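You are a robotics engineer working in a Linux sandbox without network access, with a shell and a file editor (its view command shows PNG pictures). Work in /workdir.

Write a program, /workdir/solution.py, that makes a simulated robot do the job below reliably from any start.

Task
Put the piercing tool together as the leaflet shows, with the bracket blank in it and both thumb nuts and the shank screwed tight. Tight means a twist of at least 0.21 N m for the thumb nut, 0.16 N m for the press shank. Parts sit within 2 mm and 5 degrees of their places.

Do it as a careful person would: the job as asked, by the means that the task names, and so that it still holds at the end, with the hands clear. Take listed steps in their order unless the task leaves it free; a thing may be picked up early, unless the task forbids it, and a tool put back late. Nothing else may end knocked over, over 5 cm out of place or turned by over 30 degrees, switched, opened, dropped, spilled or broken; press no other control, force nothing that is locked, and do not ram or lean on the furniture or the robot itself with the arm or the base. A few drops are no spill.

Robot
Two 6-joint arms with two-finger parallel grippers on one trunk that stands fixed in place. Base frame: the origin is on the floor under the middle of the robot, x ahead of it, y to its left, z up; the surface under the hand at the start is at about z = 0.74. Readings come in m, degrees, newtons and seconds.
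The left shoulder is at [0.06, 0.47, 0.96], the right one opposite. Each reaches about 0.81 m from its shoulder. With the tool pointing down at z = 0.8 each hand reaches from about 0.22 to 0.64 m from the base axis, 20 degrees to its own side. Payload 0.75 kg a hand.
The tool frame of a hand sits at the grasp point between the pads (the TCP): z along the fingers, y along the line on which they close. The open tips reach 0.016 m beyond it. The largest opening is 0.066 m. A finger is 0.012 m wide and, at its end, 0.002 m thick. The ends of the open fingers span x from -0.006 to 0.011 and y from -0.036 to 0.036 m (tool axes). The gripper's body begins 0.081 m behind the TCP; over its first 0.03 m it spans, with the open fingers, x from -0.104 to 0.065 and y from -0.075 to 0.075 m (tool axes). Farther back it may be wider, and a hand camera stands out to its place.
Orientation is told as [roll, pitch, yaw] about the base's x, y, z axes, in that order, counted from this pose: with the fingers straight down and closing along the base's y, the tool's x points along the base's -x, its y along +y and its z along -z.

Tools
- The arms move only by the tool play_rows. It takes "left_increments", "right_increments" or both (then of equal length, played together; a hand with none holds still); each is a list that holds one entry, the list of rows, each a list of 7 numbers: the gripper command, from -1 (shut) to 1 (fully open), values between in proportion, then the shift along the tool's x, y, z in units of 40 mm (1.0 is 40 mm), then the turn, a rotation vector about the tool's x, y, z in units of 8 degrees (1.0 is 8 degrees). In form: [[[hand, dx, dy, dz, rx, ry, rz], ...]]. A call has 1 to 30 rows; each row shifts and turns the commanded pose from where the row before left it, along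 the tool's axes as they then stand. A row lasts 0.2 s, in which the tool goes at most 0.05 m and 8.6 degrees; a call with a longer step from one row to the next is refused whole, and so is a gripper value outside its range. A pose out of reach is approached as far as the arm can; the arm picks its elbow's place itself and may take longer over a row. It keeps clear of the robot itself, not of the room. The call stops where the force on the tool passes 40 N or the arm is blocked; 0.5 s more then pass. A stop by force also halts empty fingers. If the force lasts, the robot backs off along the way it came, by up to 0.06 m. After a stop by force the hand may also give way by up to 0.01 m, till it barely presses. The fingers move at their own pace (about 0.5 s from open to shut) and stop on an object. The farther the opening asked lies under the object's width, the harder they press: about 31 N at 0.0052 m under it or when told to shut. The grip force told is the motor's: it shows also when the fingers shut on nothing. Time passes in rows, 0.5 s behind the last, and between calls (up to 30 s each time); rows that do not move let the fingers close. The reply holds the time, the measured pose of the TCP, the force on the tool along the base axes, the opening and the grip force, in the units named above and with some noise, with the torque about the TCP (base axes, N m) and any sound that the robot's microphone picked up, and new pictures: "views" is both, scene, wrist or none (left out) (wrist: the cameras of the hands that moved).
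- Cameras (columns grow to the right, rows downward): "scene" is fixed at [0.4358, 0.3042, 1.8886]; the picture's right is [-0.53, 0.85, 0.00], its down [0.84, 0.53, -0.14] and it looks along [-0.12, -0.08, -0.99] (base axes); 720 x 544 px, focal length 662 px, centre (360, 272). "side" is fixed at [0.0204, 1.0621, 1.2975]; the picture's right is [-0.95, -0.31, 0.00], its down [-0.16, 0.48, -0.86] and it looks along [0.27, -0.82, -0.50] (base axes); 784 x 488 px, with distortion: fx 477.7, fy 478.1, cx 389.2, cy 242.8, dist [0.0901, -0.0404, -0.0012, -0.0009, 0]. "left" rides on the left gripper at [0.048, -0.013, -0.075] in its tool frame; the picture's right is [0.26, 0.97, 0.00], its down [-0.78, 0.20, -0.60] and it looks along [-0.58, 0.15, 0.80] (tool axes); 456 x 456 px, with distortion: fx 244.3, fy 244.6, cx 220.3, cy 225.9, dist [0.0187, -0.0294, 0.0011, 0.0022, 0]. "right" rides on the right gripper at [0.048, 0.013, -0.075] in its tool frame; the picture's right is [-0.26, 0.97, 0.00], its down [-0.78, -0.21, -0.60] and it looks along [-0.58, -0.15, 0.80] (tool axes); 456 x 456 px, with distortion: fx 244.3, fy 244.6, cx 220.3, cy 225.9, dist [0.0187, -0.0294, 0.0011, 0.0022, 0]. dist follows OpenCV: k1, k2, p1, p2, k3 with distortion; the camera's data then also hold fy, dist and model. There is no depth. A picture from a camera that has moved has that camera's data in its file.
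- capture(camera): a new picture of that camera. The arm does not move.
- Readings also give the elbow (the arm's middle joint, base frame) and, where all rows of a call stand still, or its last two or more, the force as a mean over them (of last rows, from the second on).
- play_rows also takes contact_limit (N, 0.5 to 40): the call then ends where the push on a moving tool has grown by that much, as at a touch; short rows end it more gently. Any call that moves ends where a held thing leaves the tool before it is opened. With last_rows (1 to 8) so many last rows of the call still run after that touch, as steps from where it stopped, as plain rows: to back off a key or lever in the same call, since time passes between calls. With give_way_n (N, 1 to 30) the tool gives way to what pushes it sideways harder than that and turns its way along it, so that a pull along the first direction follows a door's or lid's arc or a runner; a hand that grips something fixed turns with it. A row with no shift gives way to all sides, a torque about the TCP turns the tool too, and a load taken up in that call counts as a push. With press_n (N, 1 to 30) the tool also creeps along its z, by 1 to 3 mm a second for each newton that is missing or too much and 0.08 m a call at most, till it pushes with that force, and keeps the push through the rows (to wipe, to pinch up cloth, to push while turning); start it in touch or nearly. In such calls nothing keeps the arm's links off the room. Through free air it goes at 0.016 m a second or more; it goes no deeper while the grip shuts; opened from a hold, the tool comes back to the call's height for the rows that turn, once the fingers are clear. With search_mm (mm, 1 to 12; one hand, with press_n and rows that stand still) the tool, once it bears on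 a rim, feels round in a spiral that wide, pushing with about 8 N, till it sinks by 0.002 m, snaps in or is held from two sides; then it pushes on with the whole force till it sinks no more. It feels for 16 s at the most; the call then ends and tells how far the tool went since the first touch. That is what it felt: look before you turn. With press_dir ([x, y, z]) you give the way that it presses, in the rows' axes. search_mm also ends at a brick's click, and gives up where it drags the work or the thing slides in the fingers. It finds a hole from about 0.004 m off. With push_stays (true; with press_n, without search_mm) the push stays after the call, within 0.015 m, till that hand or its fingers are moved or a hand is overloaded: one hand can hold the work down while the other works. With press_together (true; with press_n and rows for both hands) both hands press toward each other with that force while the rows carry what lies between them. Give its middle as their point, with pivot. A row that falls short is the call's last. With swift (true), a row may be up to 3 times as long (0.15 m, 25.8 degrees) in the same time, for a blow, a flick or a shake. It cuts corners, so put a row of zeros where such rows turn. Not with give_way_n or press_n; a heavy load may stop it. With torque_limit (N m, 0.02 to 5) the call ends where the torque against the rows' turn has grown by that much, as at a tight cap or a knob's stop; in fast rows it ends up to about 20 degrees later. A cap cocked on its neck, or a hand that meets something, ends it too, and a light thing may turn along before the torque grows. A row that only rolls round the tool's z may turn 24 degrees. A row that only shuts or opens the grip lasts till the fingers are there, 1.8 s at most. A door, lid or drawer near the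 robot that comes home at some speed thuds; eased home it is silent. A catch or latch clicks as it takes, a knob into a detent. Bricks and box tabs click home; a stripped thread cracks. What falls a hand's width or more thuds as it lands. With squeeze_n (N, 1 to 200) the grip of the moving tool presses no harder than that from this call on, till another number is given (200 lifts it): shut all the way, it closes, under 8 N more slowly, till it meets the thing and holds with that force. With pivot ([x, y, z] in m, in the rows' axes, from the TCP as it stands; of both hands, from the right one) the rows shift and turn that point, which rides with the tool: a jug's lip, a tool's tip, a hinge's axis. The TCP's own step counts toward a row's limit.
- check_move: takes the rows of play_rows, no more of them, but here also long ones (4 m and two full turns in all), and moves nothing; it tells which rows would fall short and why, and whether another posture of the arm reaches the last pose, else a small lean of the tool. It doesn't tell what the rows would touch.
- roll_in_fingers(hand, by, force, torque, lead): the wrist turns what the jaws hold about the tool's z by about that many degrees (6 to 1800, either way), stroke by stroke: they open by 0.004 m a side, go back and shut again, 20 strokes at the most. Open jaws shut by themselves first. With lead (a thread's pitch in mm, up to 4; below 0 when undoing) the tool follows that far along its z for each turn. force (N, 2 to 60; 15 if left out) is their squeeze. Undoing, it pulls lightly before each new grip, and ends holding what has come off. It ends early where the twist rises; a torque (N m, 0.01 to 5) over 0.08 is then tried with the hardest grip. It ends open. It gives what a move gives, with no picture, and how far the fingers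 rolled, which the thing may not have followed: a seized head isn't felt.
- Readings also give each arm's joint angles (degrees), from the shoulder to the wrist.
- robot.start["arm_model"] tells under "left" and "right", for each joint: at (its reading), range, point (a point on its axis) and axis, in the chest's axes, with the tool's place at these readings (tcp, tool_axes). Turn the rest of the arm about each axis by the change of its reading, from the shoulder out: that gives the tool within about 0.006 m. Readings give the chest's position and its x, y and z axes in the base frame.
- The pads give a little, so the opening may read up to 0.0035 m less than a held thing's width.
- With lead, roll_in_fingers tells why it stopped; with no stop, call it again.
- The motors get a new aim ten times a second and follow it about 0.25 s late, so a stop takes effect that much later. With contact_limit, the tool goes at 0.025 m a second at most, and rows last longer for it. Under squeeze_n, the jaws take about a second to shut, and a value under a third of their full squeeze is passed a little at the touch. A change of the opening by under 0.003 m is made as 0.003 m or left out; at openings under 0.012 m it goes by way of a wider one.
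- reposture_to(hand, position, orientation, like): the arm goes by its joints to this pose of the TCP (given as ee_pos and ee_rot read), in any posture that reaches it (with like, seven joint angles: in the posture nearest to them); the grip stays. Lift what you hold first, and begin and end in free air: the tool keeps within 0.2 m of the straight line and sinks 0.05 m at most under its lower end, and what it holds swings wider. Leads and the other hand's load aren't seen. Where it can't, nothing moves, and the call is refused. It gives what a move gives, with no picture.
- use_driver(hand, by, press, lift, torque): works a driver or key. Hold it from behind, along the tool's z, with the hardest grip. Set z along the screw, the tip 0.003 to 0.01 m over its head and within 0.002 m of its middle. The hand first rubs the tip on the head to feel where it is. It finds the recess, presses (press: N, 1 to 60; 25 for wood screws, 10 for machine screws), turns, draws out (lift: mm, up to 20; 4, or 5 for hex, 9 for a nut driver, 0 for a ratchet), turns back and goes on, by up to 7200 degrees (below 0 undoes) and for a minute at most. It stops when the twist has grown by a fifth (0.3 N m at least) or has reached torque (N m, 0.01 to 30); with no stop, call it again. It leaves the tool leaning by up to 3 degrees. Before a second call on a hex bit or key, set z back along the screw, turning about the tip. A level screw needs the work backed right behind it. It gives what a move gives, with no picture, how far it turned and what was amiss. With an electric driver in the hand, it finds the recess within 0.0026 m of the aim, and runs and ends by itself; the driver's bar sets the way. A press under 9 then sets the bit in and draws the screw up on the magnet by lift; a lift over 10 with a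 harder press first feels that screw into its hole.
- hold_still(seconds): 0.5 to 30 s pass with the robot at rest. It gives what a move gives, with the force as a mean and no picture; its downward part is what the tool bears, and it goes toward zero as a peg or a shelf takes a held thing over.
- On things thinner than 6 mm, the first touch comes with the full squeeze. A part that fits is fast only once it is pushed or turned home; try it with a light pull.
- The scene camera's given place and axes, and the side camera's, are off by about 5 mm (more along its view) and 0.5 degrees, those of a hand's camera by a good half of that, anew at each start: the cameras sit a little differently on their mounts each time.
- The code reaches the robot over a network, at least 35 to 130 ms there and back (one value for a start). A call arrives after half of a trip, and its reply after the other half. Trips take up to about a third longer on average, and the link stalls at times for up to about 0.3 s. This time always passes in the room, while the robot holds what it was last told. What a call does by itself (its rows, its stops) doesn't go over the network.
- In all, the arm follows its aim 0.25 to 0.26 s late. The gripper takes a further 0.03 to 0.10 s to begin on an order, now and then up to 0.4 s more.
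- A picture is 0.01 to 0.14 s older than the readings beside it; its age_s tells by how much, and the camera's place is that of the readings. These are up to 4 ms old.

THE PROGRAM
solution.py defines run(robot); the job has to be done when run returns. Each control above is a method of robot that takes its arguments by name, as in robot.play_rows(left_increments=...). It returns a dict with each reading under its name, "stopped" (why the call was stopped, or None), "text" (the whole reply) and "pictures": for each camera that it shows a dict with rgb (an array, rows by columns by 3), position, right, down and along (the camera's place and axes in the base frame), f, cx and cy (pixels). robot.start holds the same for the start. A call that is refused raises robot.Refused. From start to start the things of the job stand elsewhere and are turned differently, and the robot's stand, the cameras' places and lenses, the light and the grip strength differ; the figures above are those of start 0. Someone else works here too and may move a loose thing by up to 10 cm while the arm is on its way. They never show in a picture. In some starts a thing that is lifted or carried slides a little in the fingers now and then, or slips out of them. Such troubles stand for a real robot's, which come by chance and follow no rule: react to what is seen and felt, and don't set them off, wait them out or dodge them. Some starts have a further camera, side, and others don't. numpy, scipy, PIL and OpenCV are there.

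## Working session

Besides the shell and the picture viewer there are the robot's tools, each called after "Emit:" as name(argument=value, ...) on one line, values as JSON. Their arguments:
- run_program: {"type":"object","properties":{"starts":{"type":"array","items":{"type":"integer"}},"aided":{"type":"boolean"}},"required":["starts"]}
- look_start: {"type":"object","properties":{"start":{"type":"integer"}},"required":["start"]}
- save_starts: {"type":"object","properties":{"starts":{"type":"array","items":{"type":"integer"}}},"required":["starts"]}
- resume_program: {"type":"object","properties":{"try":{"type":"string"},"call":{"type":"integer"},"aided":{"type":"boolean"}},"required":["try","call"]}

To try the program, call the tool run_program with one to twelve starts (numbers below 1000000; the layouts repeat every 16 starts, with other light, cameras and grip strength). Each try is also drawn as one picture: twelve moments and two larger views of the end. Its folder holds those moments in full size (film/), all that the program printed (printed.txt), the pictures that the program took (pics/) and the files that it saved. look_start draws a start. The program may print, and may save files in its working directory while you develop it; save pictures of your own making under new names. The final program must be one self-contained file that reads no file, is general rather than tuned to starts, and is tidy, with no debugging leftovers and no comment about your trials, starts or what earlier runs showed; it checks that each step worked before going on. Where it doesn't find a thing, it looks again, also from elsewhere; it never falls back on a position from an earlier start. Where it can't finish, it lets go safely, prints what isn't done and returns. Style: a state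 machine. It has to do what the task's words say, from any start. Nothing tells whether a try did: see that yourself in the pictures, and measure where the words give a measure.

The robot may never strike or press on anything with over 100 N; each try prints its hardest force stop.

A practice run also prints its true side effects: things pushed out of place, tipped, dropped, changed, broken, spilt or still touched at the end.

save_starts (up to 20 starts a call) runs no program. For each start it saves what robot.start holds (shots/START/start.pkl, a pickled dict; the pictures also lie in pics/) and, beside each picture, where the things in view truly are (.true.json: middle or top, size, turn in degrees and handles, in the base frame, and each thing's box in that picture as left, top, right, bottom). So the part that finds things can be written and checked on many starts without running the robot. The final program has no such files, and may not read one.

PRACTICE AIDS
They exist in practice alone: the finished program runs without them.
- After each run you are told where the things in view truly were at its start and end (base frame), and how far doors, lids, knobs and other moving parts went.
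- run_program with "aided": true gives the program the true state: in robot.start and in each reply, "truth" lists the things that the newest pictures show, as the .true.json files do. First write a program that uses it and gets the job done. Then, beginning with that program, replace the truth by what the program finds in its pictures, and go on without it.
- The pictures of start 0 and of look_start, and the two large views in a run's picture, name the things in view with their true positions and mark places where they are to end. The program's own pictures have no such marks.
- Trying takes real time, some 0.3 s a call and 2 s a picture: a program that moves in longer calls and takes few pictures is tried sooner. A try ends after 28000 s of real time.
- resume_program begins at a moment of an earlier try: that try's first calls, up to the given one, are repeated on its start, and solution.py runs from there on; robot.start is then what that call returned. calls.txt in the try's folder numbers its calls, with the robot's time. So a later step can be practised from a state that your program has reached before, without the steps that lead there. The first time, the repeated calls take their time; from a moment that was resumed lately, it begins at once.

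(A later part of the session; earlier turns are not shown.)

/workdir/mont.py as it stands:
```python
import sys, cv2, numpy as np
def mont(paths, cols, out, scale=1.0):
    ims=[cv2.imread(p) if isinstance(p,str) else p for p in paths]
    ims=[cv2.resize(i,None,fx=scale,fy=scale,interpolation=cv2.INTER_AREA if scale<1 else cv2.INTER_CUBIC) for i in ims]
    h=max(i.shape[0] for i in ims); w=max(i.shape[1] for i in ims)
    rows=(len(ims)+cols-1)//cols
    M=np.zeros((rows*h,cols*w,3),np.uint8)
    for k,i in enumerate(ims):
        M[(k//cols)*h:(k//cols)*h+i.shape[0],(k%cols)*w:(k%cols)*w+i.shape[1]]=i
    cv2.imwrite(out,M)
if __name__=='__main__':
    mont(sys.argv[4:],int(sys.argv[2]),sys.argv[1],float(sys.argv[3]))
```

Emit:
run_program(starts=[0], aided=true)

```text
start 0: the program ran to its end; ended at 42 s after 23 calls; force stops 0; side effects: none; picture: runs/002_start0/film.png
truly, at the start (base frame, m): die plate middle [0.278, 0.358, 0.759], turned -97.0 degrees; bracket blank middle [0.284, 0.63, 0.75], turned 57.0 degrees; punch plate middle [0.507, 0.517, 0.745], turned 135.0 degrees; top plate middle [0.487, -0.025, 0.753], turned 98.0 degrees; die bush middle [0.469, 0.119, 0.747], turned 13.0 degrees; brass spacer middle [0.205, 0.263, 0.75], turned -64.0 degrees; die spring middle [0.226, 0.194, 0.759], turned -12.0 degrees; piercing punch middle [0.392, -0.214, 0.745], turned -134.0 degrees; die bush middle [0.378, 0.321, 0.747], turned 148.0 degrees; brass spacer middle [0.458, 0.281, 0.75], turned 44.0 degrees; die spring middle [0.215, 0.401, 0.759], turned -71.0 degrees; piercing punch middle [0.327, -0.165, 0.745], turned 175.0 degrees; thumb nut middle [0.301, -0.044, 0.747], turned 138.0 degrees; thumb nut middle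 [0.294, -0.249, 0.747], turned -115.0 degrees; press shank middle [0.284, 0.074, 0.753], turned 13.0 degrees; leaflet middle [0.613, 0.202, 0.883], turned -89.0 degrees
truly, at the end (base frame, m): die plate middle [0.278, 0.358, 0.759], turned -97.0 degrees; bracket blank middle [0.284, 0.63, 0.75], turned 57.0 degrees; punch plate middle [0.507, 0.517, 0.745], turned 135.0 degrees; top plate middle [0.487, -0.025, 0.753], turned 98.0 degrees; die bush middle [0.469, 0.119, 0.747], turned 13.0 degrees; brass spacer middle [0.205, 0.263, 0.75], turned -64.0 degrees; die spring middle [0.226, 0.194, 0.759], turned -12.0 degrees; piercing punch middle [0.392, -0.214, 0.745], turned -134.0 degrees; die bush middle [0.378, 0.321, 0.747], turned 148.0 degrees; brass spacer middle [0.458, 0.281, 0.75], turned 44.0 degrees; die spring middle [0.215, 0.401, 0.759], turned -71.0 degrees; piercing punch middle [0.327, -0.165, 0.745], turned 175.0 degrees; thumb nut middle [0.301, -0.044, 0.747], turned 138.0 degrees; thumb nut middle [0.294, -0.249, 0.747], turned -115.0 degrees; press shank middle [0.284, 0.074, 0.753], turned 13.0 degrees; leaflet middle [0.613, 0.202, 0.883], turned -89.0 degrees
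.91] [0, -27, 0] -> [0.5465, 0.2043, 0.907] [0.7, -26.4, -0.6] [-3.8, 3.7, 0.6] None 14.5
left cmd [0.55 0.05 0.91] [0, -27, 0] -> [0.5475, 0.1041, 0.9046] [1.0, -26.3, -0.8] [-6.1, 3.8, -0.2] None 15.9
left cmd [0.51 0.35 0.84] [0, -27, 0] -> [0.5106, 0.3999, 0.8352] [0.3, -26.0, -0.2] [4.3, -1.3, -1.7] None 18.8
left cmd [0.51 0.25 0.84] [0, -27, 0] -> [0.5067, 0.304, 0.8393] [0.4, -26.5, -0.3] [-3.2, 1.8, 0.7] None 20.3
left cmd [0.51 0.15 0.84] [0, -27, 0] -> [0.5076, 0.2032, 0.8395] [0.8, -26.6, -0.6] [-4.8, 2.2, 0.3] None 21.7
left cmd [0.51 0.05 0.84] [0, -27, 0] -> [0.5084, 0.1048, 0.8368] [1.2, -26.6, -0.9] [-4.1, 2.9, 1.3] None 23.2
t: 23.2
left_ee_pos: [0.5084, 0.1048, 0.8368]
left_ee_rot: [1.2, -26.6, -0.9]
left_contact_force: [-4.1, 2.9, 1.3]
left_ft_torque: [0.03, -0.01, -0.09]
left_opening: 0.066
left_grasp_force: 0.0
left_joint angles: [45.7, 41.5, 0.0, 74.1, -26.1, 48.7, 59.7]
left_elbow: [0.23, 0.296, 1.1451]
right_ee_pos: [0.298, -0.2007, 0.9967]
right_ee_rot: [0.3, 0.5, 0.0]
right_contact_force: [1.1, 1.7, -0.7]
right_ft_torque: [-0.05, 0.02, -0.04]
right_opening: 0.066
right_grasp_force: 0.0
right_joint angles: [48.2, 1.3, 0.0, 100.6, 0.6, 78.2, 48.1]
right_elbow: [0.1037, -0.4208, 1.2589]
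left joints allow a turn about the tool's z of: [230.0, -110.0]
chest position: [0.0, -0.0001, 0.9601]
chest axes: [[1.0, 0.0, 0.0], [0.0, 1.0, 0.0], [0.0, 0.0, 1.0]]
left cmd [0.4  0.2  0.95] [0, 0, 0] -> [0.4019, 0.2483, 0.944] [0.8, 0.3, -0.1] [4.1, -3.2, 0.1] None 25.4
left cmd [0.38 0.15 0.88] [0, 20, 0] -> [0.3787, 0.2055, 0.8791] [0.8, 19.9, 0.4] [-4.4, 2.0, 0.7] None 26.9
left cmd [0.3  0.36 0.88] [0, 20, 0] -> [0.3019, 0.4118, 0.8793] [0.1, 20.1, 0.1] [4.5, -1.1, -1.2] None 29.1
left cmd [0.3  0.36 0.81] [0, 0, 0] -> [0.3032, 0.4109, 0.8125] [-0.1, -0.6, 0.1] [-0.4, 0.8, 0.7] None 30.7
left cmd [0.3  0.6  0.81] [0, 0, 0] -> [0.2996, 0.6446, 0.8117] [-0.5, -0.1, 0.1] [-3.1, -2.2, 0.8] None 32.9
left cmd [0.28 0.63 0.78] [0, 0, 0] -> [0.2799, 0.6737, 0.783] [-0.8, 0.0, 0.1] [-2.4, -2.8, 0.9] None 34.0
left cmd [0.5  0.51 0.83] [0, 10, 0] -> [0.4951, 0.5602, 0.8296] [-0.4, 10.1, -0.4] [-4.5, -1.1, 0.6] None 36.4
right cmd [ 0.39  -0.214  0.78 ] [0, 0, 0] -> [0.3857, -0.2106, 0.7837] [0.6, 0.5, 0.1] [-2.3, -1.0, 0.7] None 38.7
right cmd [ 0.37 -0.05  0.82] [0, 0, 0] -> [0.3699, -0.0497, 0.8234] [0.5, 0.4, 0.4] [-3.0, -3.4, 1.1] None 40.5
right cmd [0.28 0.07 0.8 ] [0, 0, 0] -> [0.2798, 0.0685, 0.8045] [0.1, 0.2, 0.5] [-2.6, -6.2, 1.0] None 42.4
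```

```bash
cd /workdir; ls runs/002_start0 runs/002_start0/pics runs/002_start0/film; cut -c1-400 runs/002_start0/printed.txt | head -45; head -5 runs/002_start0/calls.txt | cut -c1-300
```

```text
runs/002_start0:
calls.txt
film
film.png
pics
printed.txt
solution.py

runs/002_start0/film:
00_0s.png
01_6s.png
02_6s.png
03_12s.png
04_19s.png
05_25s.png
06_25s.png
07_31s.png
08_36s.png
09_42s.png
10_42s.png
11_42s.png

runs/002_start0/pics:
000_left.json
000_left.png
000_right.json
000_right.png
000_scene.json
000_scene.png
000_side.json
000_side.png
002_left.json
002_left.png
003_left.json
003_left.png
005_left.json
005_left.png
006_left.json
006_left.png
007_left.json
007_left.png
009_left.json
009_left.png
010_left.json
010_left.png
011_left.json
011_left.png
012_left.json
012_left.png
014_left.json
014_left.png
015_left.json
015_left.png
016_left.json
016_left.png
017_left.json
017_left.png
017_scene.json
017_scene.png
018_left.json
018_left.png
019_left.json
019_left.png
020_left.json
020_left.png
022_left.json
022_left.png
023_left.json
023_left.png
024_left.json
024_left.png
026_right.json
026_right.png
027_right.json
027_right.png
028_right.json
028_right.png
/workdir/runs/002_start0 ['.link', 'solution.py', 'printed.txt', 'pics'] True 2 ['Refused', 'start']
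[{'name': 'die plate', 'centre': [0.278, 0.358, 0.759], 'size': [0.128, 0.044, 0.038], 'yaw': -97.0, 'tilt': 0, 'foot_top_z': [0.74, 0.777]}, {'name': 'bracket blank', 'centre': [0.284, 0.63, 0.75], 'size': [0.106, 0.033, 0.02], 'yaw': 57.0, 'tilt': 0, 'foot_top_z': [0.74, 0.76]}, {'name': 'punch plate', 'centre': [0.507, 0.517, 0.745], 'size': [0.2, 0.04, 0.01], 'yaw': 135.0, 'tilt': 0, 'foot_top
right cmd [ 0.3 -0.2  1. ] [0, 0, 0] -> [0.2992, -0.1993, 0.9972] [0.2, 0.4, 0.0] [2.6, 2.2, 0.9] None 2.0
t: 2.0
left_ee_pos: [0.342, 0.438, 1.0506]
left_ee_rot: [0.1, 1.2, 0.1]
left_contact_force: [-2.0, 0.0, 0.0]
left_ft_torque: [0.01, -0.05, 0.03]
left_opening: 0.066
left_grasp_force: 0.0
left_joint angles: [6.5, -13.4, 0.0, 106.3, 0.0, 88.3, 6.5]
left_elbow: [0.0491, 0.471, 1.2661]
right_ee_pos: [0.2992, -0.1993, 0.9972]
right_ee_rot: [0.2, 0.4, 0.0]
right_contact_force: [2.6, 2.2, 0.9]
right_ft_torque: [-0.07, 0.0, -0.06]
right_opening: 0.066
right_grasp_force: 0.1
right_joint angles: [48.3, 1.7, 0.0, 100.2, 0.5, 78.3, 48.2]
right_elbow: [0.1049, -0.419, 1.2579]
right joints allow a turn about the tool's z of: [120.0, -220.0]
chest position: [0.0, -0.0001, 0.9601]
chest axes: [[1.0, 0.0, 0.0], [0.0, 1.0, 0.0], [0.0, 0.0, 1.0]]
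dict_keys(['stopped', 'text', 't', 'left_ee_pos', 'left_ee_rot', 'left_contact_force', 'left_ft_torque', 'left_opening', 'left_grasp_force', 'left_joint angles', 'left_elbow', 'right_ee_pos', 'right_ee_rot', 'right_contact_force', 'right_ft_torque', 'right_opening', 'right_grasp_force', 'right_joint angles', 'right_elbow', "right joints allow a turn about the tool's z of", 'chest position', 'chest
left cmd [0.585 0.35  0.985] [0, -27, 0] -> [0.5816, 0.3524, 0.9799] [0.7, -25.8, -0.1] [-4.5, 1.1, -0.3] None 4.5
left cmd [0.585 0.25  0.985] [0, -27, 0] -> [0.5833, 0.2508, 0.9808] [0.6, -26.2, -0.6] [-4.2, 2.3, -1.8] None 5.9
left cmd [0.585 0.15  0.985] [0, -27, 0] -> [0.5832, 0.1516, 0.9801] [0.8, -26.3, -0.7] [-5.6, 4.4, -1.8] None 7.4
left cmd [0.585 0.05  0.985] [0, -27, 0] -> [0.5837, 0.1009, 0.9793] [0.7, -26.3, -0.3] [-3.5, 2.3, -0.1] None 8.6
left cmd [0.55 0.35 0.91] [0, -27, 0] -> [0.5497, 0.3991, 0.903] [0.2, -25.8, 0.0] [5.6, -1.0, -0.2] None 11.6
left cmd [0.55 0.25 0.91] [0, -27, 0] -> [0.5457, 0.3021, 0.9079] [0.4, -26.3, -0.4] [-3.9, 2.4, 0.5] None 13.1
left cmd [0.55 0.15 0.91] [0, -27, 0] -> [0.5465, 0.2043, 0.907] [0.7, -26.4, -0.6] [-3.8, 3.7, 0.6] None 14.5
left cmd [0.55 0.05 0.91] [0, -27, 0] -> [0.5475, 0.1041, 0.9046] [1.0, -26.3, -0.8] [-6.1, 3.8, -0.2] None 15.9
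left cmd [0.51 0.35 0.84] [0, -27, 0] -> [0.5106, 0.3999, 0.8352] [0.3, -26.0, -0.2] [4.3, -1.3, -1.7] None 18.8
left cmd [0.51 0.25 0.84] [0, -27, 0] -> [0.5067, 0.304, 0.8393] [0.4, -26.5, -0.3] [-3.2, 1.8, 0.7] None 20.3
left cmd [0.51 0.15 0.84] [0, -27, 0] -> [0.5076, 0.2032, 0.8395] [0.8, -26.6, -0.6] [-4.8, 2.2, 0.3] None 21.7
left cmd [0.51 0.05 0.84] [0, -27, 0] -> [0.5084, 0.1048, 0.8368] [1.2, -26.6, -0.9] [-4.1, 2.9, 1.3] None 23.2
t: 23.2
left_ee_pos: [0.5084, 0.1048, 0.8368]
left_ee_rot: [1.2, -26.6, -0.9]
left_contact_force: [-4.1, 2.9, 1.3]
left_ft_torque: [0.03, -0.01, -0.09]
left_opening: 0.066
left_grasp_force: 0.0
left_joint angles: [45.7, 41.5, 0.0, 74.1, -26.1, 48.7, 59.7]
left_elbow: [0.23, 0.296, 1.1451]
1 2.0 s play_rows
2 4.5 s play_rows
3 5.9 s play_rows
4 7.4 s play_rows
5 8.6 s play_rows
```

```bash
cd /workdir; p=runs/002_start0/pics; python3 mont.py v/a.png 3 1.25 $p/{002,003,005,007,009,010}_left.png; python3 mont.py v/b.png 3 1.25 $p/{011,012,014,015,016,017}_left.png
```

```text
(no output)
```

View /workdir/v/a.png

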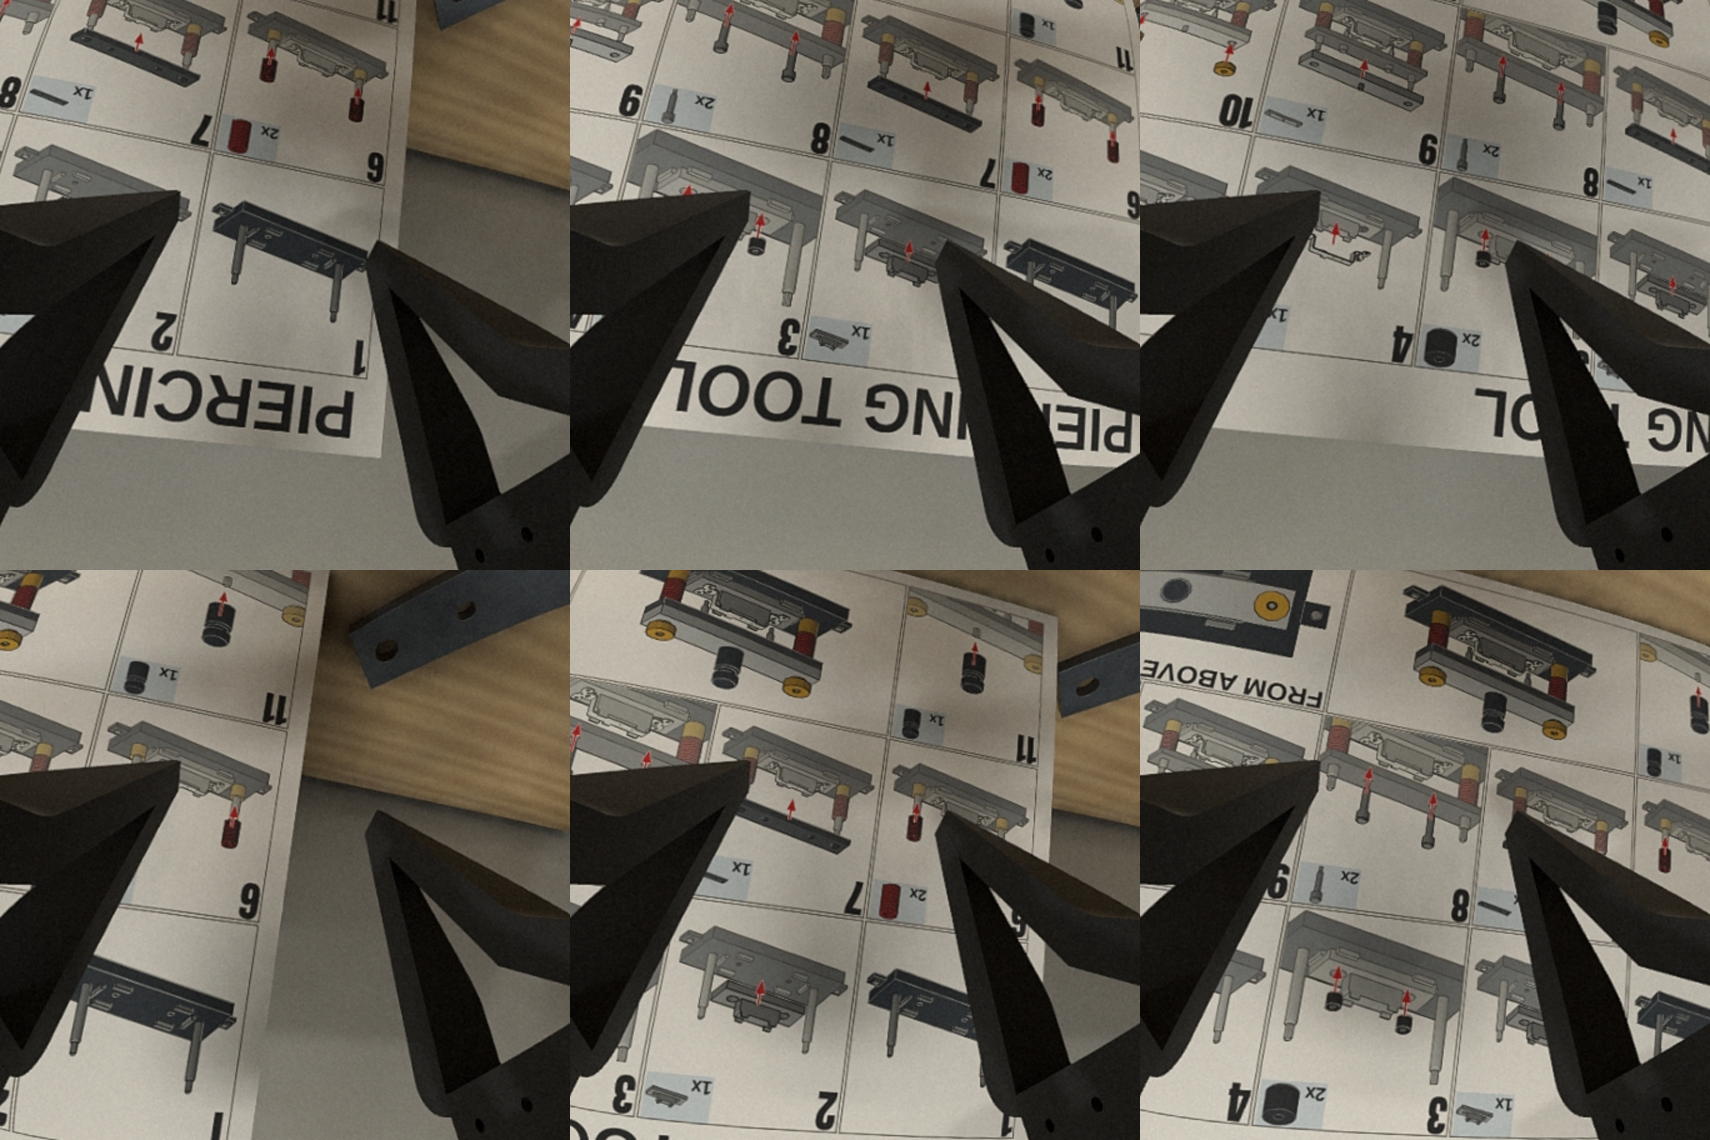

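View /workdir/v/b.png

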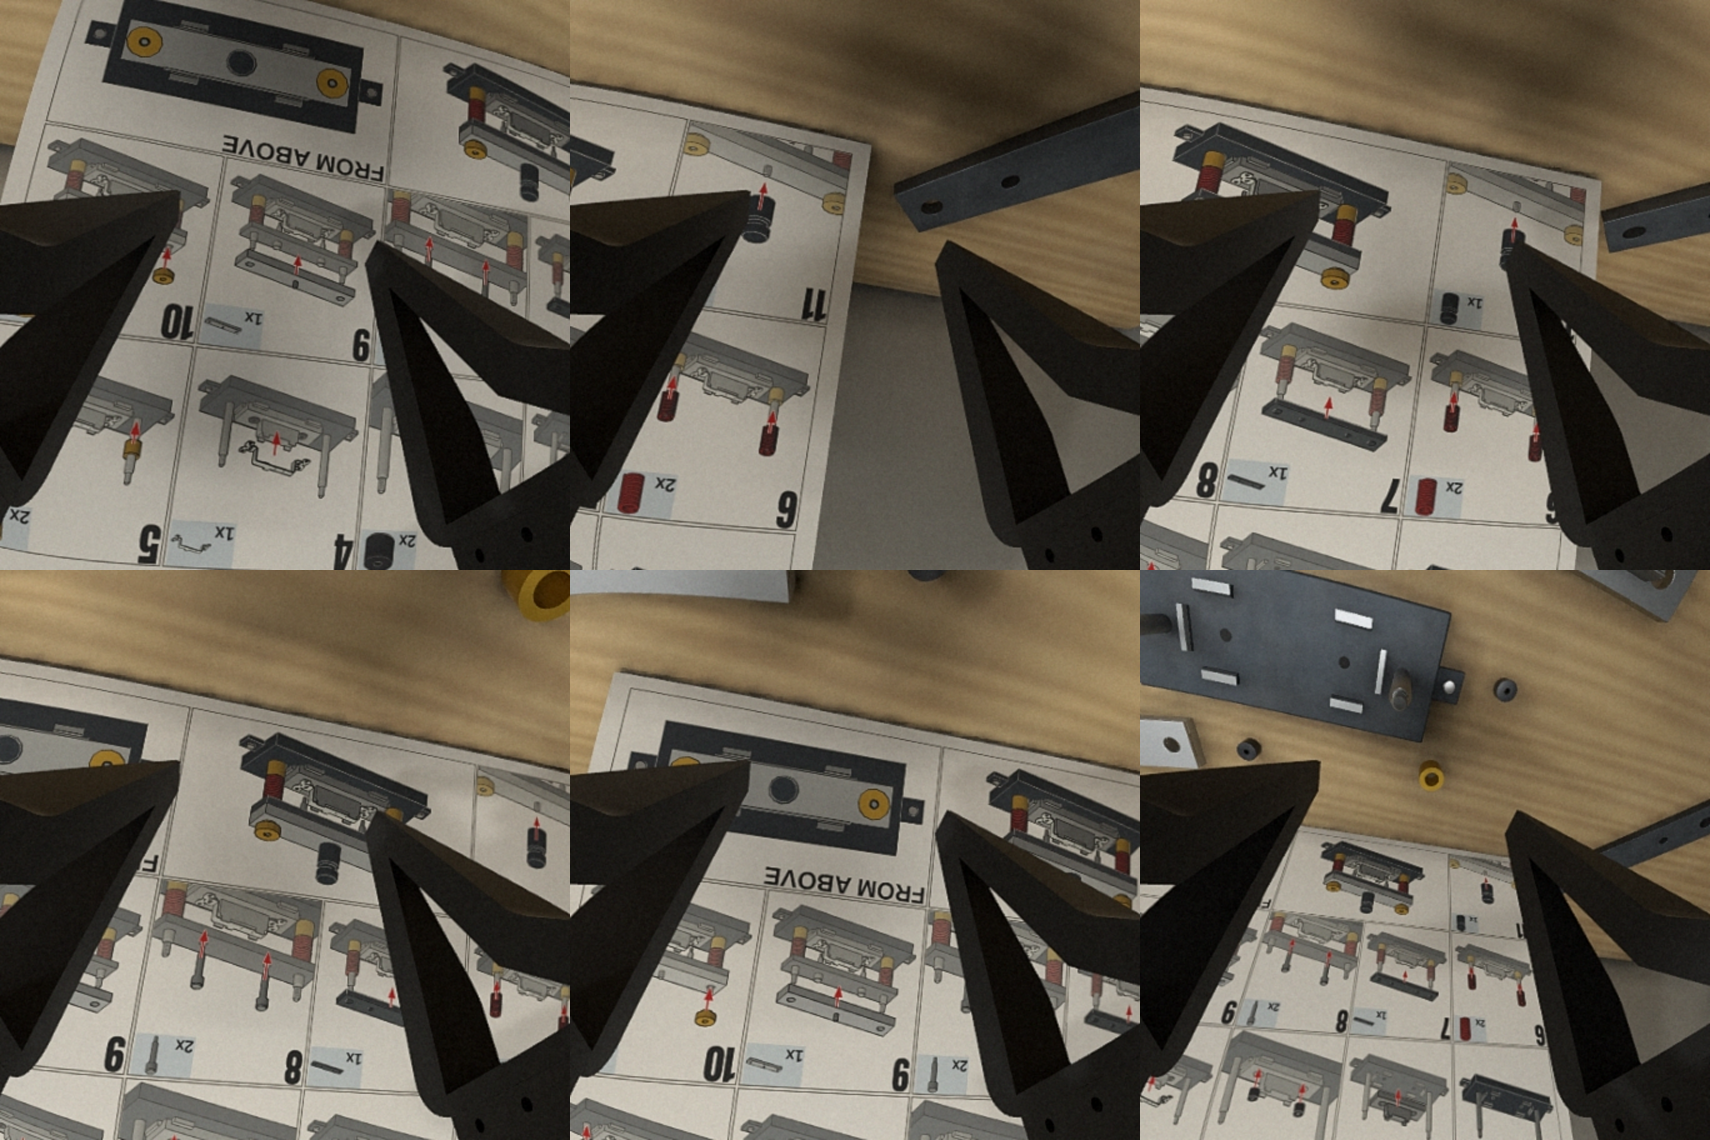

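```bash
cd /workdir; p=runs/002_start0/pics; python3 mont.py v/a.png 3 1.25 $p/{018,019,020,022,023,024}_left.png $p/{026,027,028}_right.png
```

```text
(no output)
```

View /workdir/v/a.png

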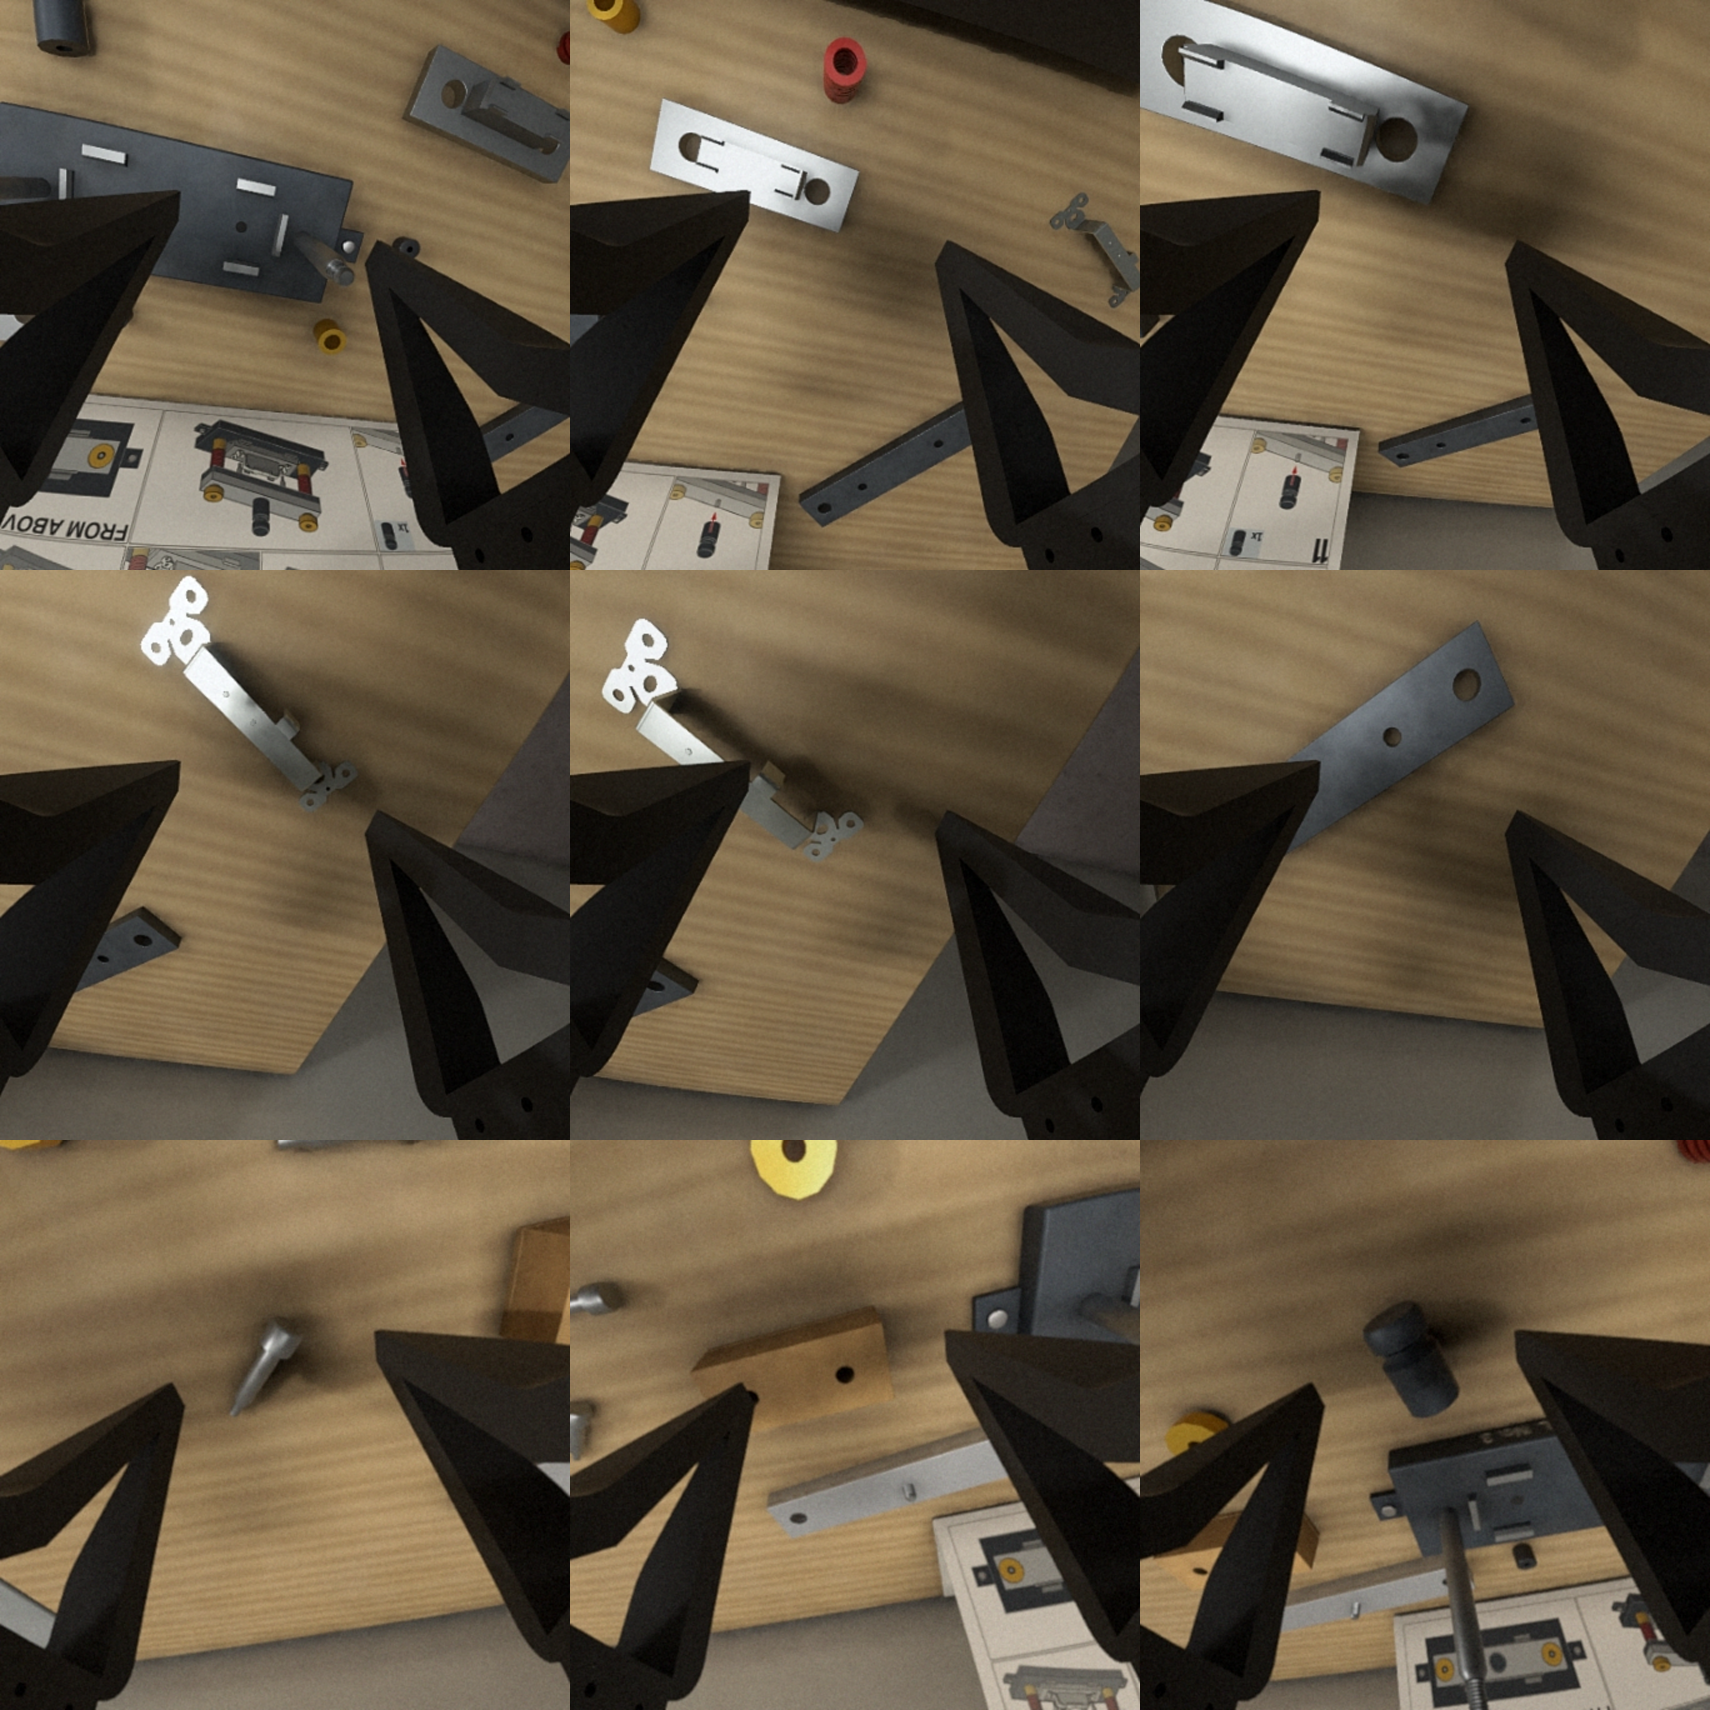

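```bash
cd /workdir; cat > crop.py <<'E'
import cv2,numpy as np
from mont import mont
def crop(p,x,y,w,h,s,rot=False,gam=1.0):
    im=cv2.imread(p)[max(0,y-h//2):y+h//2,max(0,x-w//2):x+w//2]
    im=cv2.resize(im,None,fx=s,fy=s,interpolation=cv2.INTER_LANCZOS4)
    if gam!=1: im=(255*(im/255.)**gam).astype(np.uint8)
    return im[::-1,::-1].copy() if rot else im
E
python3 -c "
from crop import *
p='runs/002_start0/pics/%s_left.png'
mont([crop(p%'011',225,340,150,120,4,1,.7),crop(p%'009',165,340,150,120,4,1,.7),crop(p%'010',215,345,170,120,3.5,1,.7),crop(p%'010',290,70,170,140,3.5,1,.7),crop(p%'014',160,300,150,120,4,1,.7),crop(p%'015',265,190,170,140,3.5,1,.7)],3,'v/a.png')"
```

```text
(no output)
```

View /workdir/v/a.png

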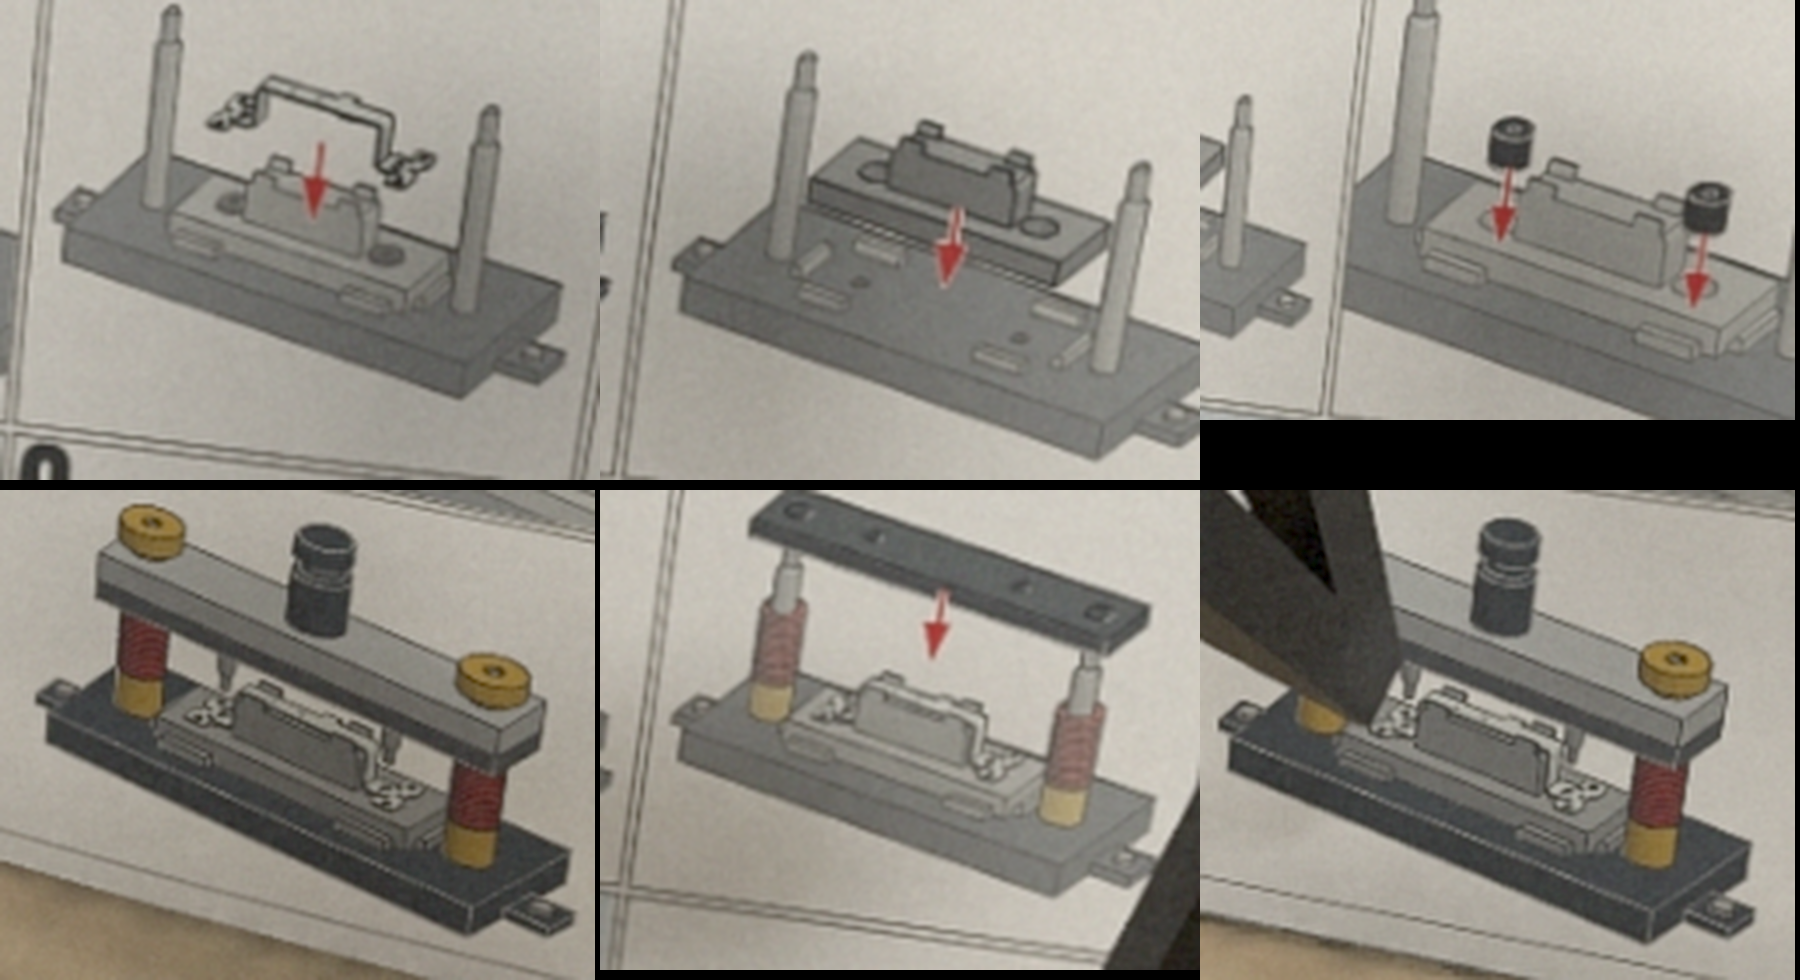

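View /workdir/runs/002_start0/film.png

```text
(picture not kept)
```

```bash
cd /workdir; cat > xlib.py <<'E'
import numpy as np, pickle, time
from scipy.spatial.transform import Rotation as Rot
R0=np.diag([-1.,1,-1])
def RR(rpy): return Rot.from_euler('xyz',rpy,degrees=True).as_matrix()@R0
def rpy(R): return Rot.from_matrix(R@R0).as_euler('xyz',degrees=True)
LOG=[]
def dump(): pickle.dump(LOG,open('log.pkl','wb'))
class A:
    def __init__(s,robot,h):
        s.r=robot;s.h=h;s.last=robot.start
        s.p=np.array(s.last[h+'_ee_pos']);s.R=RR(s.last[h+'_ee_rot']);s.g=1
        if not LOG: LOG.append(dict(tag='start',o=robot.start))
    def go(s,p,rot=None,g=None,views='none',tag='',n=None,step=0.03,tail=0,**k):
        if g is not None:s.g=g
        p=np.array(p,float);R=s.R if rot is None else (RR(rot) if np.ndim(rot)==1 else rot)
        rv=Rot.from_matrix(s.R.T@R).as_rotvec()
        n=n or int(max(1,np.ceil(np.linalg.norm(p-s.p)/step),np.ceil(np.degrees(np.linalg.norm(rv))/7)))
        rows=[];Rc=s.R
        for i in range(n):
            rows.append([s.g,*(Rc.T@(p-s.p)/n/0.04),*(np.degrees(rv)/n/8)])
            Rc=Rc@Rot.from_rotvec(rv/n).as_matrix()
        rows+=[[s.g,0,0,0,0,0,0]]*tail
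        rows=[[float(x) for x in r] for r in rows]
        t0=time.time()
        o=s.r.play_rows(**{s.h+'_increments':[rows]},views=views,**k)
        s.p=p;s.R=R;s.last=o
        e=(np.array(o[s.h+'_ee_pos'])-p)*1e3
        LOG.append(dict(tag=tag,h=s.h,p=p,R=R,o=o))
        extra=[l for l in o['text'].split('\n') if not l.startswith(('t:','left','right','chest'))]
        print(len(LOG)-1,tag,s.h,'cmd',np.round(p,4),np.round(rpy(R),1),'err',np.round(e,1),np.round(np.array(o[s.h+'_ee_rot'])-rpy(R),1),o[s.h+'_contact_force'],o[s.h+'_opening'],o['stopped'],o['t'],extra,'%.1fs'%(time.time()-t0))
        if np.linalg.norm(e)>14 or o['stopped']:
            print('resync');s.p=np.array(o[s.h+'_ee_pos']);s.R=RR(o[s.h+'_ee_rot'])
        return o
    def look(s,pt,dist,rot,aim=(0,-0.35),**k):
        """put pt at distance dist on the camera ray aim"""
        sg=1 if s.h=='left' else -1
        cp=np.array([.048,-.013*sg,-.075]);r=np.array([.26*sg,.97,0]);d=np.array([-.78,.2*sg,-.6]);a=np.array([-.58,.15*sg,.8])
        ray=a+aim[0]*r+aim[1]*d;ray/=np.linalg.norm(ray)
        R=RR(rot);p=np.array(pt)-R@(cp+dist*ray)
        return s.go(p,rot,views='wrist',**k)
E
cat > solution.py <<'E'
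import sys; sys.path.insert(0,'/workdir')
from xlib import *
def run(robot):
    L=A(robot,'left');R=A(robot,'right')
    try:
        R.go([0.3,-0.25,1.0],[0,0,0])
        B=[0.37,0.14,0.78]
        for d,rot in ((.26,[0,0,0]),(.26,[0,20,0]),(.24,[0,-15,0]),(.26,[0,0,-45]),(.26,[0,0,-90]),(.26,[0,0,-135]),(.26,[0,0,-90]),(.24,[0,-20,-90]),(.21,[0,-30,-45]),(.21,[0,-35,0]),(.26,[0,0,45]),(.26,[0,0,90])):
            L.look(B,d,rot,tag='base')
        L.go([0.37,0.22,0.95],[0,0,0])
        for z in (0.92,0.89):
            L.go([0.37,0.22,z],[0,0,0],views='wrist',tag='post')
        L.go([0.37,0.14,0.92],[0,0,0],views='wrist',tag='base')
        L.go([0.37,0.14,0.86],[0,0,0],views='wrist',tag='base')
        L.go([0.37,0.14,0.83],[0,0,0],views='wrist',tag='base')
        L.go([0.35,0.2,0.95],[0,0,0])
        L.look([0.37,0.22,0.83],0.15,[0,-45,0],tag='post')
        L.go([0.35,0.3,0.95],[0,0,0])
        for nm,P in (('die',[0.278,0.358,0.76]),('blank',[0.284,0.63,0.75])):
            for d,rot in ((.15,[0,0,0]),(.15,[0,20,0]),(.15,[0,0,-60]),(.15,[0,0,-120]),(.15,[0,0,-60]),(.15,[0,0,60]),(.15,[0,0,120]),(.15,[0,0,57]),(.125,[0,0,57]),(.125,[0,0,-33])):
                if nm=='die' and d<.14: d=.135
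                L.look(P,d,rot,tag=nm)
            L.go([0.35,0.5,0.9],[0,0,0])
        for d,rot in ((.2,[0,0,45]),(.2,[0,10,0]),(.16,[0,-10,45])):
            L.look([0.507,0.517,0.745],d,rot,tag='pplate')
        L.go([0.38,0.55,0.82],[0,0,0])
        for g in (1,0.5,0,-0.3,-0.6,-0.8,-1):
            L.go([0.38,0.55,0.82],g=g,views='wrist',tag='finger',n=4)
        for ax in range(3):
            p=L.p.copy()
            for k in [1]*8+[-1]*10:
                p[ax]+=k*0.001
                L.go(p,tag='step')
        o=L.go([0.38,0.55,0.76],tag='down')
        o=L.go([0.38,0.55,0.74],tag='touch',contact_limit=4,n=10,views='wrist');print(o['text'])
        for k in range(3): L.go(L.p,tag='still',n=3)
        for k in range(6): L.go(L.p-[0,0,.002],tag='push',tail=3)
        for k in range(10): L.go(L.p+[0,0,.002],tag='push',tail=3)
        L.go([0.38,0.55,0.95],g=1)
        for d,rot in ((.26,[0,0,0]),(.26,[0,0,45]),(.26,[0,-10,80])):
            R.look([0.35,0.06,0.78],d,rot,tag='base')
        for nm,P in (('block',[0.36,-0.07,0.76]),('punch',[0.392,-0.214,0.745]),('nut',[0.294,-0.249,0.747]),('shank',[0.284,0.03,0.753])):
            for d,rot in ((.15,[0,0,0]),(.15,[0,0,60]),(.15,[0,0,-50]),(.14,[0,-15,0])):
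                R.look(P,d+(.03 if nm in('block','shank') else -.01),rot,tag=nm)
        R.go([0.35,-0.1,0.95],[0,0,0])
        for d,rot in ((.2,[0,-10,0]),(.2,[0,-10,40])):
            R.look([0.47,-0.04,0.75],d,rot,tag='tplate')
    finally: dump()
E
```

```text
(no output)
```

Emit:
run_program(starts=[0], aided=true)

```text
start 0: the program ran to its end; ended at 244 s after 153 calls; force stops 0; side effects: none; picture: runs/003_start0/film.png
truly, at the start (base frame, m): die plate middle [0.278, 0.358, 0.759], turned -97.0 degrees; bracket blank middle [0.284, 0.63, 0.75], turned 57.0 degrees; punch plate middle [0.507, 0.517, 0.745], turned 135.0 degrees; top plate middle [0.487, -0.025, 0.753], turned 98.0 degrees; die bush middle [0.469, 0.119, 0.747], turned 13.0 degrees; brass spacer middle [0.205, 0.263, 0.75], turned -64.0 degrees; die spring middle [0.226, 0.194, 0.759], turned -12.0 degrees; piercing punch middle [0.392, -0.214, 0.745], turned -134.0 degrees; die bush middle [0.378, 0.321, 0.747], turned 148.0 degrees; brass spacer middle [0.458, 0.281, 0.75], turned 44.0 degrees; die spring middle [0.215, 0.401, 0.759], turned -71.0 degrees; piercing punch middle [0.327, -0.165, 0.745], turned 175.0 degrees; thumb nut middle [0.301, -0.044, 0.747], turned 138.0 degrees; thumb nut middle [0.294, -0.249, 0.747], turned -115.0 degrees; press shank middle [0.284, 0.074, 0.753], turned 13.0 degrees; leaflet middle [0.613, 0.202, 0.883], turned -89.0 degrees
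truly, at the end (base frame, m): die plate middle [0.278, 0.358, 0.759], turned -97.0 degrees; bracket blank middle [0.284, 0.63, 0.75], turned 57.0 degrees; punch plate middle [0.507, 0.517, 0.745], turned 135.0 degrees; top plate middle [0.487, -0.025, 0.753], turned 98.0 degrees; die bush middle [0.469, 0.119, 0.747], turned 13.0 degrees; brass spacer middle [0.205, 0.263, 0.75], turned -64.0 degrees; die spring middle [0.226, 0.194, 0.759], turned -12.0 degrees; piercing punch middle [0.392, -0.214, 0.745], turned -134.0 degrees; die bush middle [0.378, 0.321, 0.747], turned 148.0 degrees; brass spacer middle [0.458, 0.281, 0.75], turned 44.0 degrees; die spring middle [0.215, 0.401, 0.759], turned -71.0 degrees; piercing punch middle [0.327, -0.165, 0.745], turned 175.0 degrees; thumb nut middle [0.301, -0.044, 0.747], turned 138.0 degrees; thumb nut middle [0.294, -0.249, 0.747], turned -115.0 degrees; press shank middle [0.284, 0.074, 0.753], turned 13.0 degrees; leaflet middle [0.613, 0.202, 0.883], turned -89.0 degrees
] 0.066 None 198.4 [] 2.5s
136 block right cmd [ 0.3574 -0.0733  0.8567] [ 0.  0. 60.] err [0.5 2.8 8.8] [ 0.2 -1.1 -0.2] [0.6, 1.2, 0.6] 0.066 None 200.8 [] 2.2s
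137 block right cmd [ 0.3578 -0.0664  0.8567] [  0.   0. -50.] err [ 2.9 -2.  10.3] [0.9 0.5 0.3] [-1.9, -3.9, 0.2] 0.066 None 204.7 [] 2.9s
138 block right cmd [ 0.3362 -0.0702  0.8439] [  0. -15.   0.] err [ 3.6 -1.6  0.8] [ 0.6  0.1 -0.8] [2.2, 2.7, -1.7] 0.066 None 207.0 [] 2.3s
139 punch right cmd [ 0.3994 -0.2164  0.8036] [0. 0. 0.] err [ 5.5  2.7 10.1] [ 1.5 -0.8 -0.1] [1.6, 0.4, 0.1] 0.066 None 208.9 [] 1.9s
140 punch right cmd [ 0.3978 -0.2088  0.8036] [ 0.  0. 60.] err [2.5 0.2 7.4] [ 0.8 -1.3 -0.5] [-2.5, -1.6, 0.5] 0.066 None 211.3 [] 2.3s
141 punch right cmd [ 0.3949 -0.2212  0.8036] [  0.   0. -50.] err [-0.   3.9  1.3] [0.5 1.2 1.4] [3.2, 3.2, -1.5] 0.066 None 215.2 [] 3.1s
142 punch right cmd [ 0.3893 -0.2172  0.795 ] [  0. -15.   0.] err [3.  0.7 1.3] [ 1.2  0.4 -0.8] [2.8, 2.4, -2.2] 0.066 None 217.4 [] 2.1s
143 nut right cmd [ 0.3014 -0.2514  0.8056] [0. 0. 0.] err [4.1 2.2 2.7] [ 1.2 -0.3 -0.3] [1.9, 1.5, -2.1] 0.066 None 218.9 [] 1.7s
144 nut right cmd [ 0.2998 -0.2438  0.8056] [ 0.  0. 60.] err [ 2.  -1.5  4.7] [ 0.6 -1.  -0.7] [-1.2, -1.7, -0.6] 0.066 None 221.3 [] 2.1s
145 nut right cmd [ 0.2969 -0.2562  0.8056] [  0.   0. -50.] err [2.1 2.6 2.1] [0.9 1.  1.5] [1.8, 1.8, -2.0] 0.066 None 225.2 [] 3.3s
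146 nut right cmd [ 0.2913 -0.2522  0.797 ] [  0. -15.   0.] err [3.6 0.8 2.5] [ 1.6 -0.  -1.1] [1.5, 1.9, -1.6] 0.066 None 227.4 [] 2.1s
147 shank right cmd [0.2798 0.0306 0.8497] [0. 0. 0.] err [ 3.1 -3.  10.5] [ 1.1 -0.7  0.3] [-2.2, -4.2, 0.4] 0.066 None 230.1 [] 2.4s
148 shank right cmd [0.2814 0.0267 0.8497] [ 0.  0. 60.] err [0.6 0.5 7.4] [ 0.  -0.8 -0.1] [1.4, 1.8, 0.1] 0.066 None 232.5 [] 2.1s
149 shank right cmd [0.2818 0.0336 0.8497] [  0.   0. -50.] err [ 2.2 -0.9 12. ] [1.2 0.6 0.9] [0.0, 0.2, 0.8] 0.066 None 236.4 [] 3.0s
150 shank right cmd [0.2602 0.0298 0.8369] [  0. -15.   0.] err [ 2.9 -1.8 -0.8] [ 0.1 -0.1 -0.5] [1.4, 6.0, -1.6] 0.066 None 238.6 [] 2.1s
151  right cmd [ 0.35 -0.1   0.95] [0. 0. 0.] err [ 1.4 -1.6 -2.6] [0.4 0.5 0.5] [0.8, 0.5, -1.7] 0.066 None 240.8 [] 1.4s
152 tplate right cmd [ 0.44   -0.0379  0.8623] [  0. -10.   0.] err [-3.1  0.8  8.8] [1.1 0.1 0.9] [-3.2, -4.2, -0.3] 0.066 None 242.4 [] 1.5s
153 tplate right cmd [ 0.4457 -0.0576  0.8623] [ -0. -10.  40.] err [-0.4  0.1 -1. ] [ 0.8  0.2 -0. ] [3.5, 4.3, -0.6] 0.066 None 244.3 [] 1.7s
```

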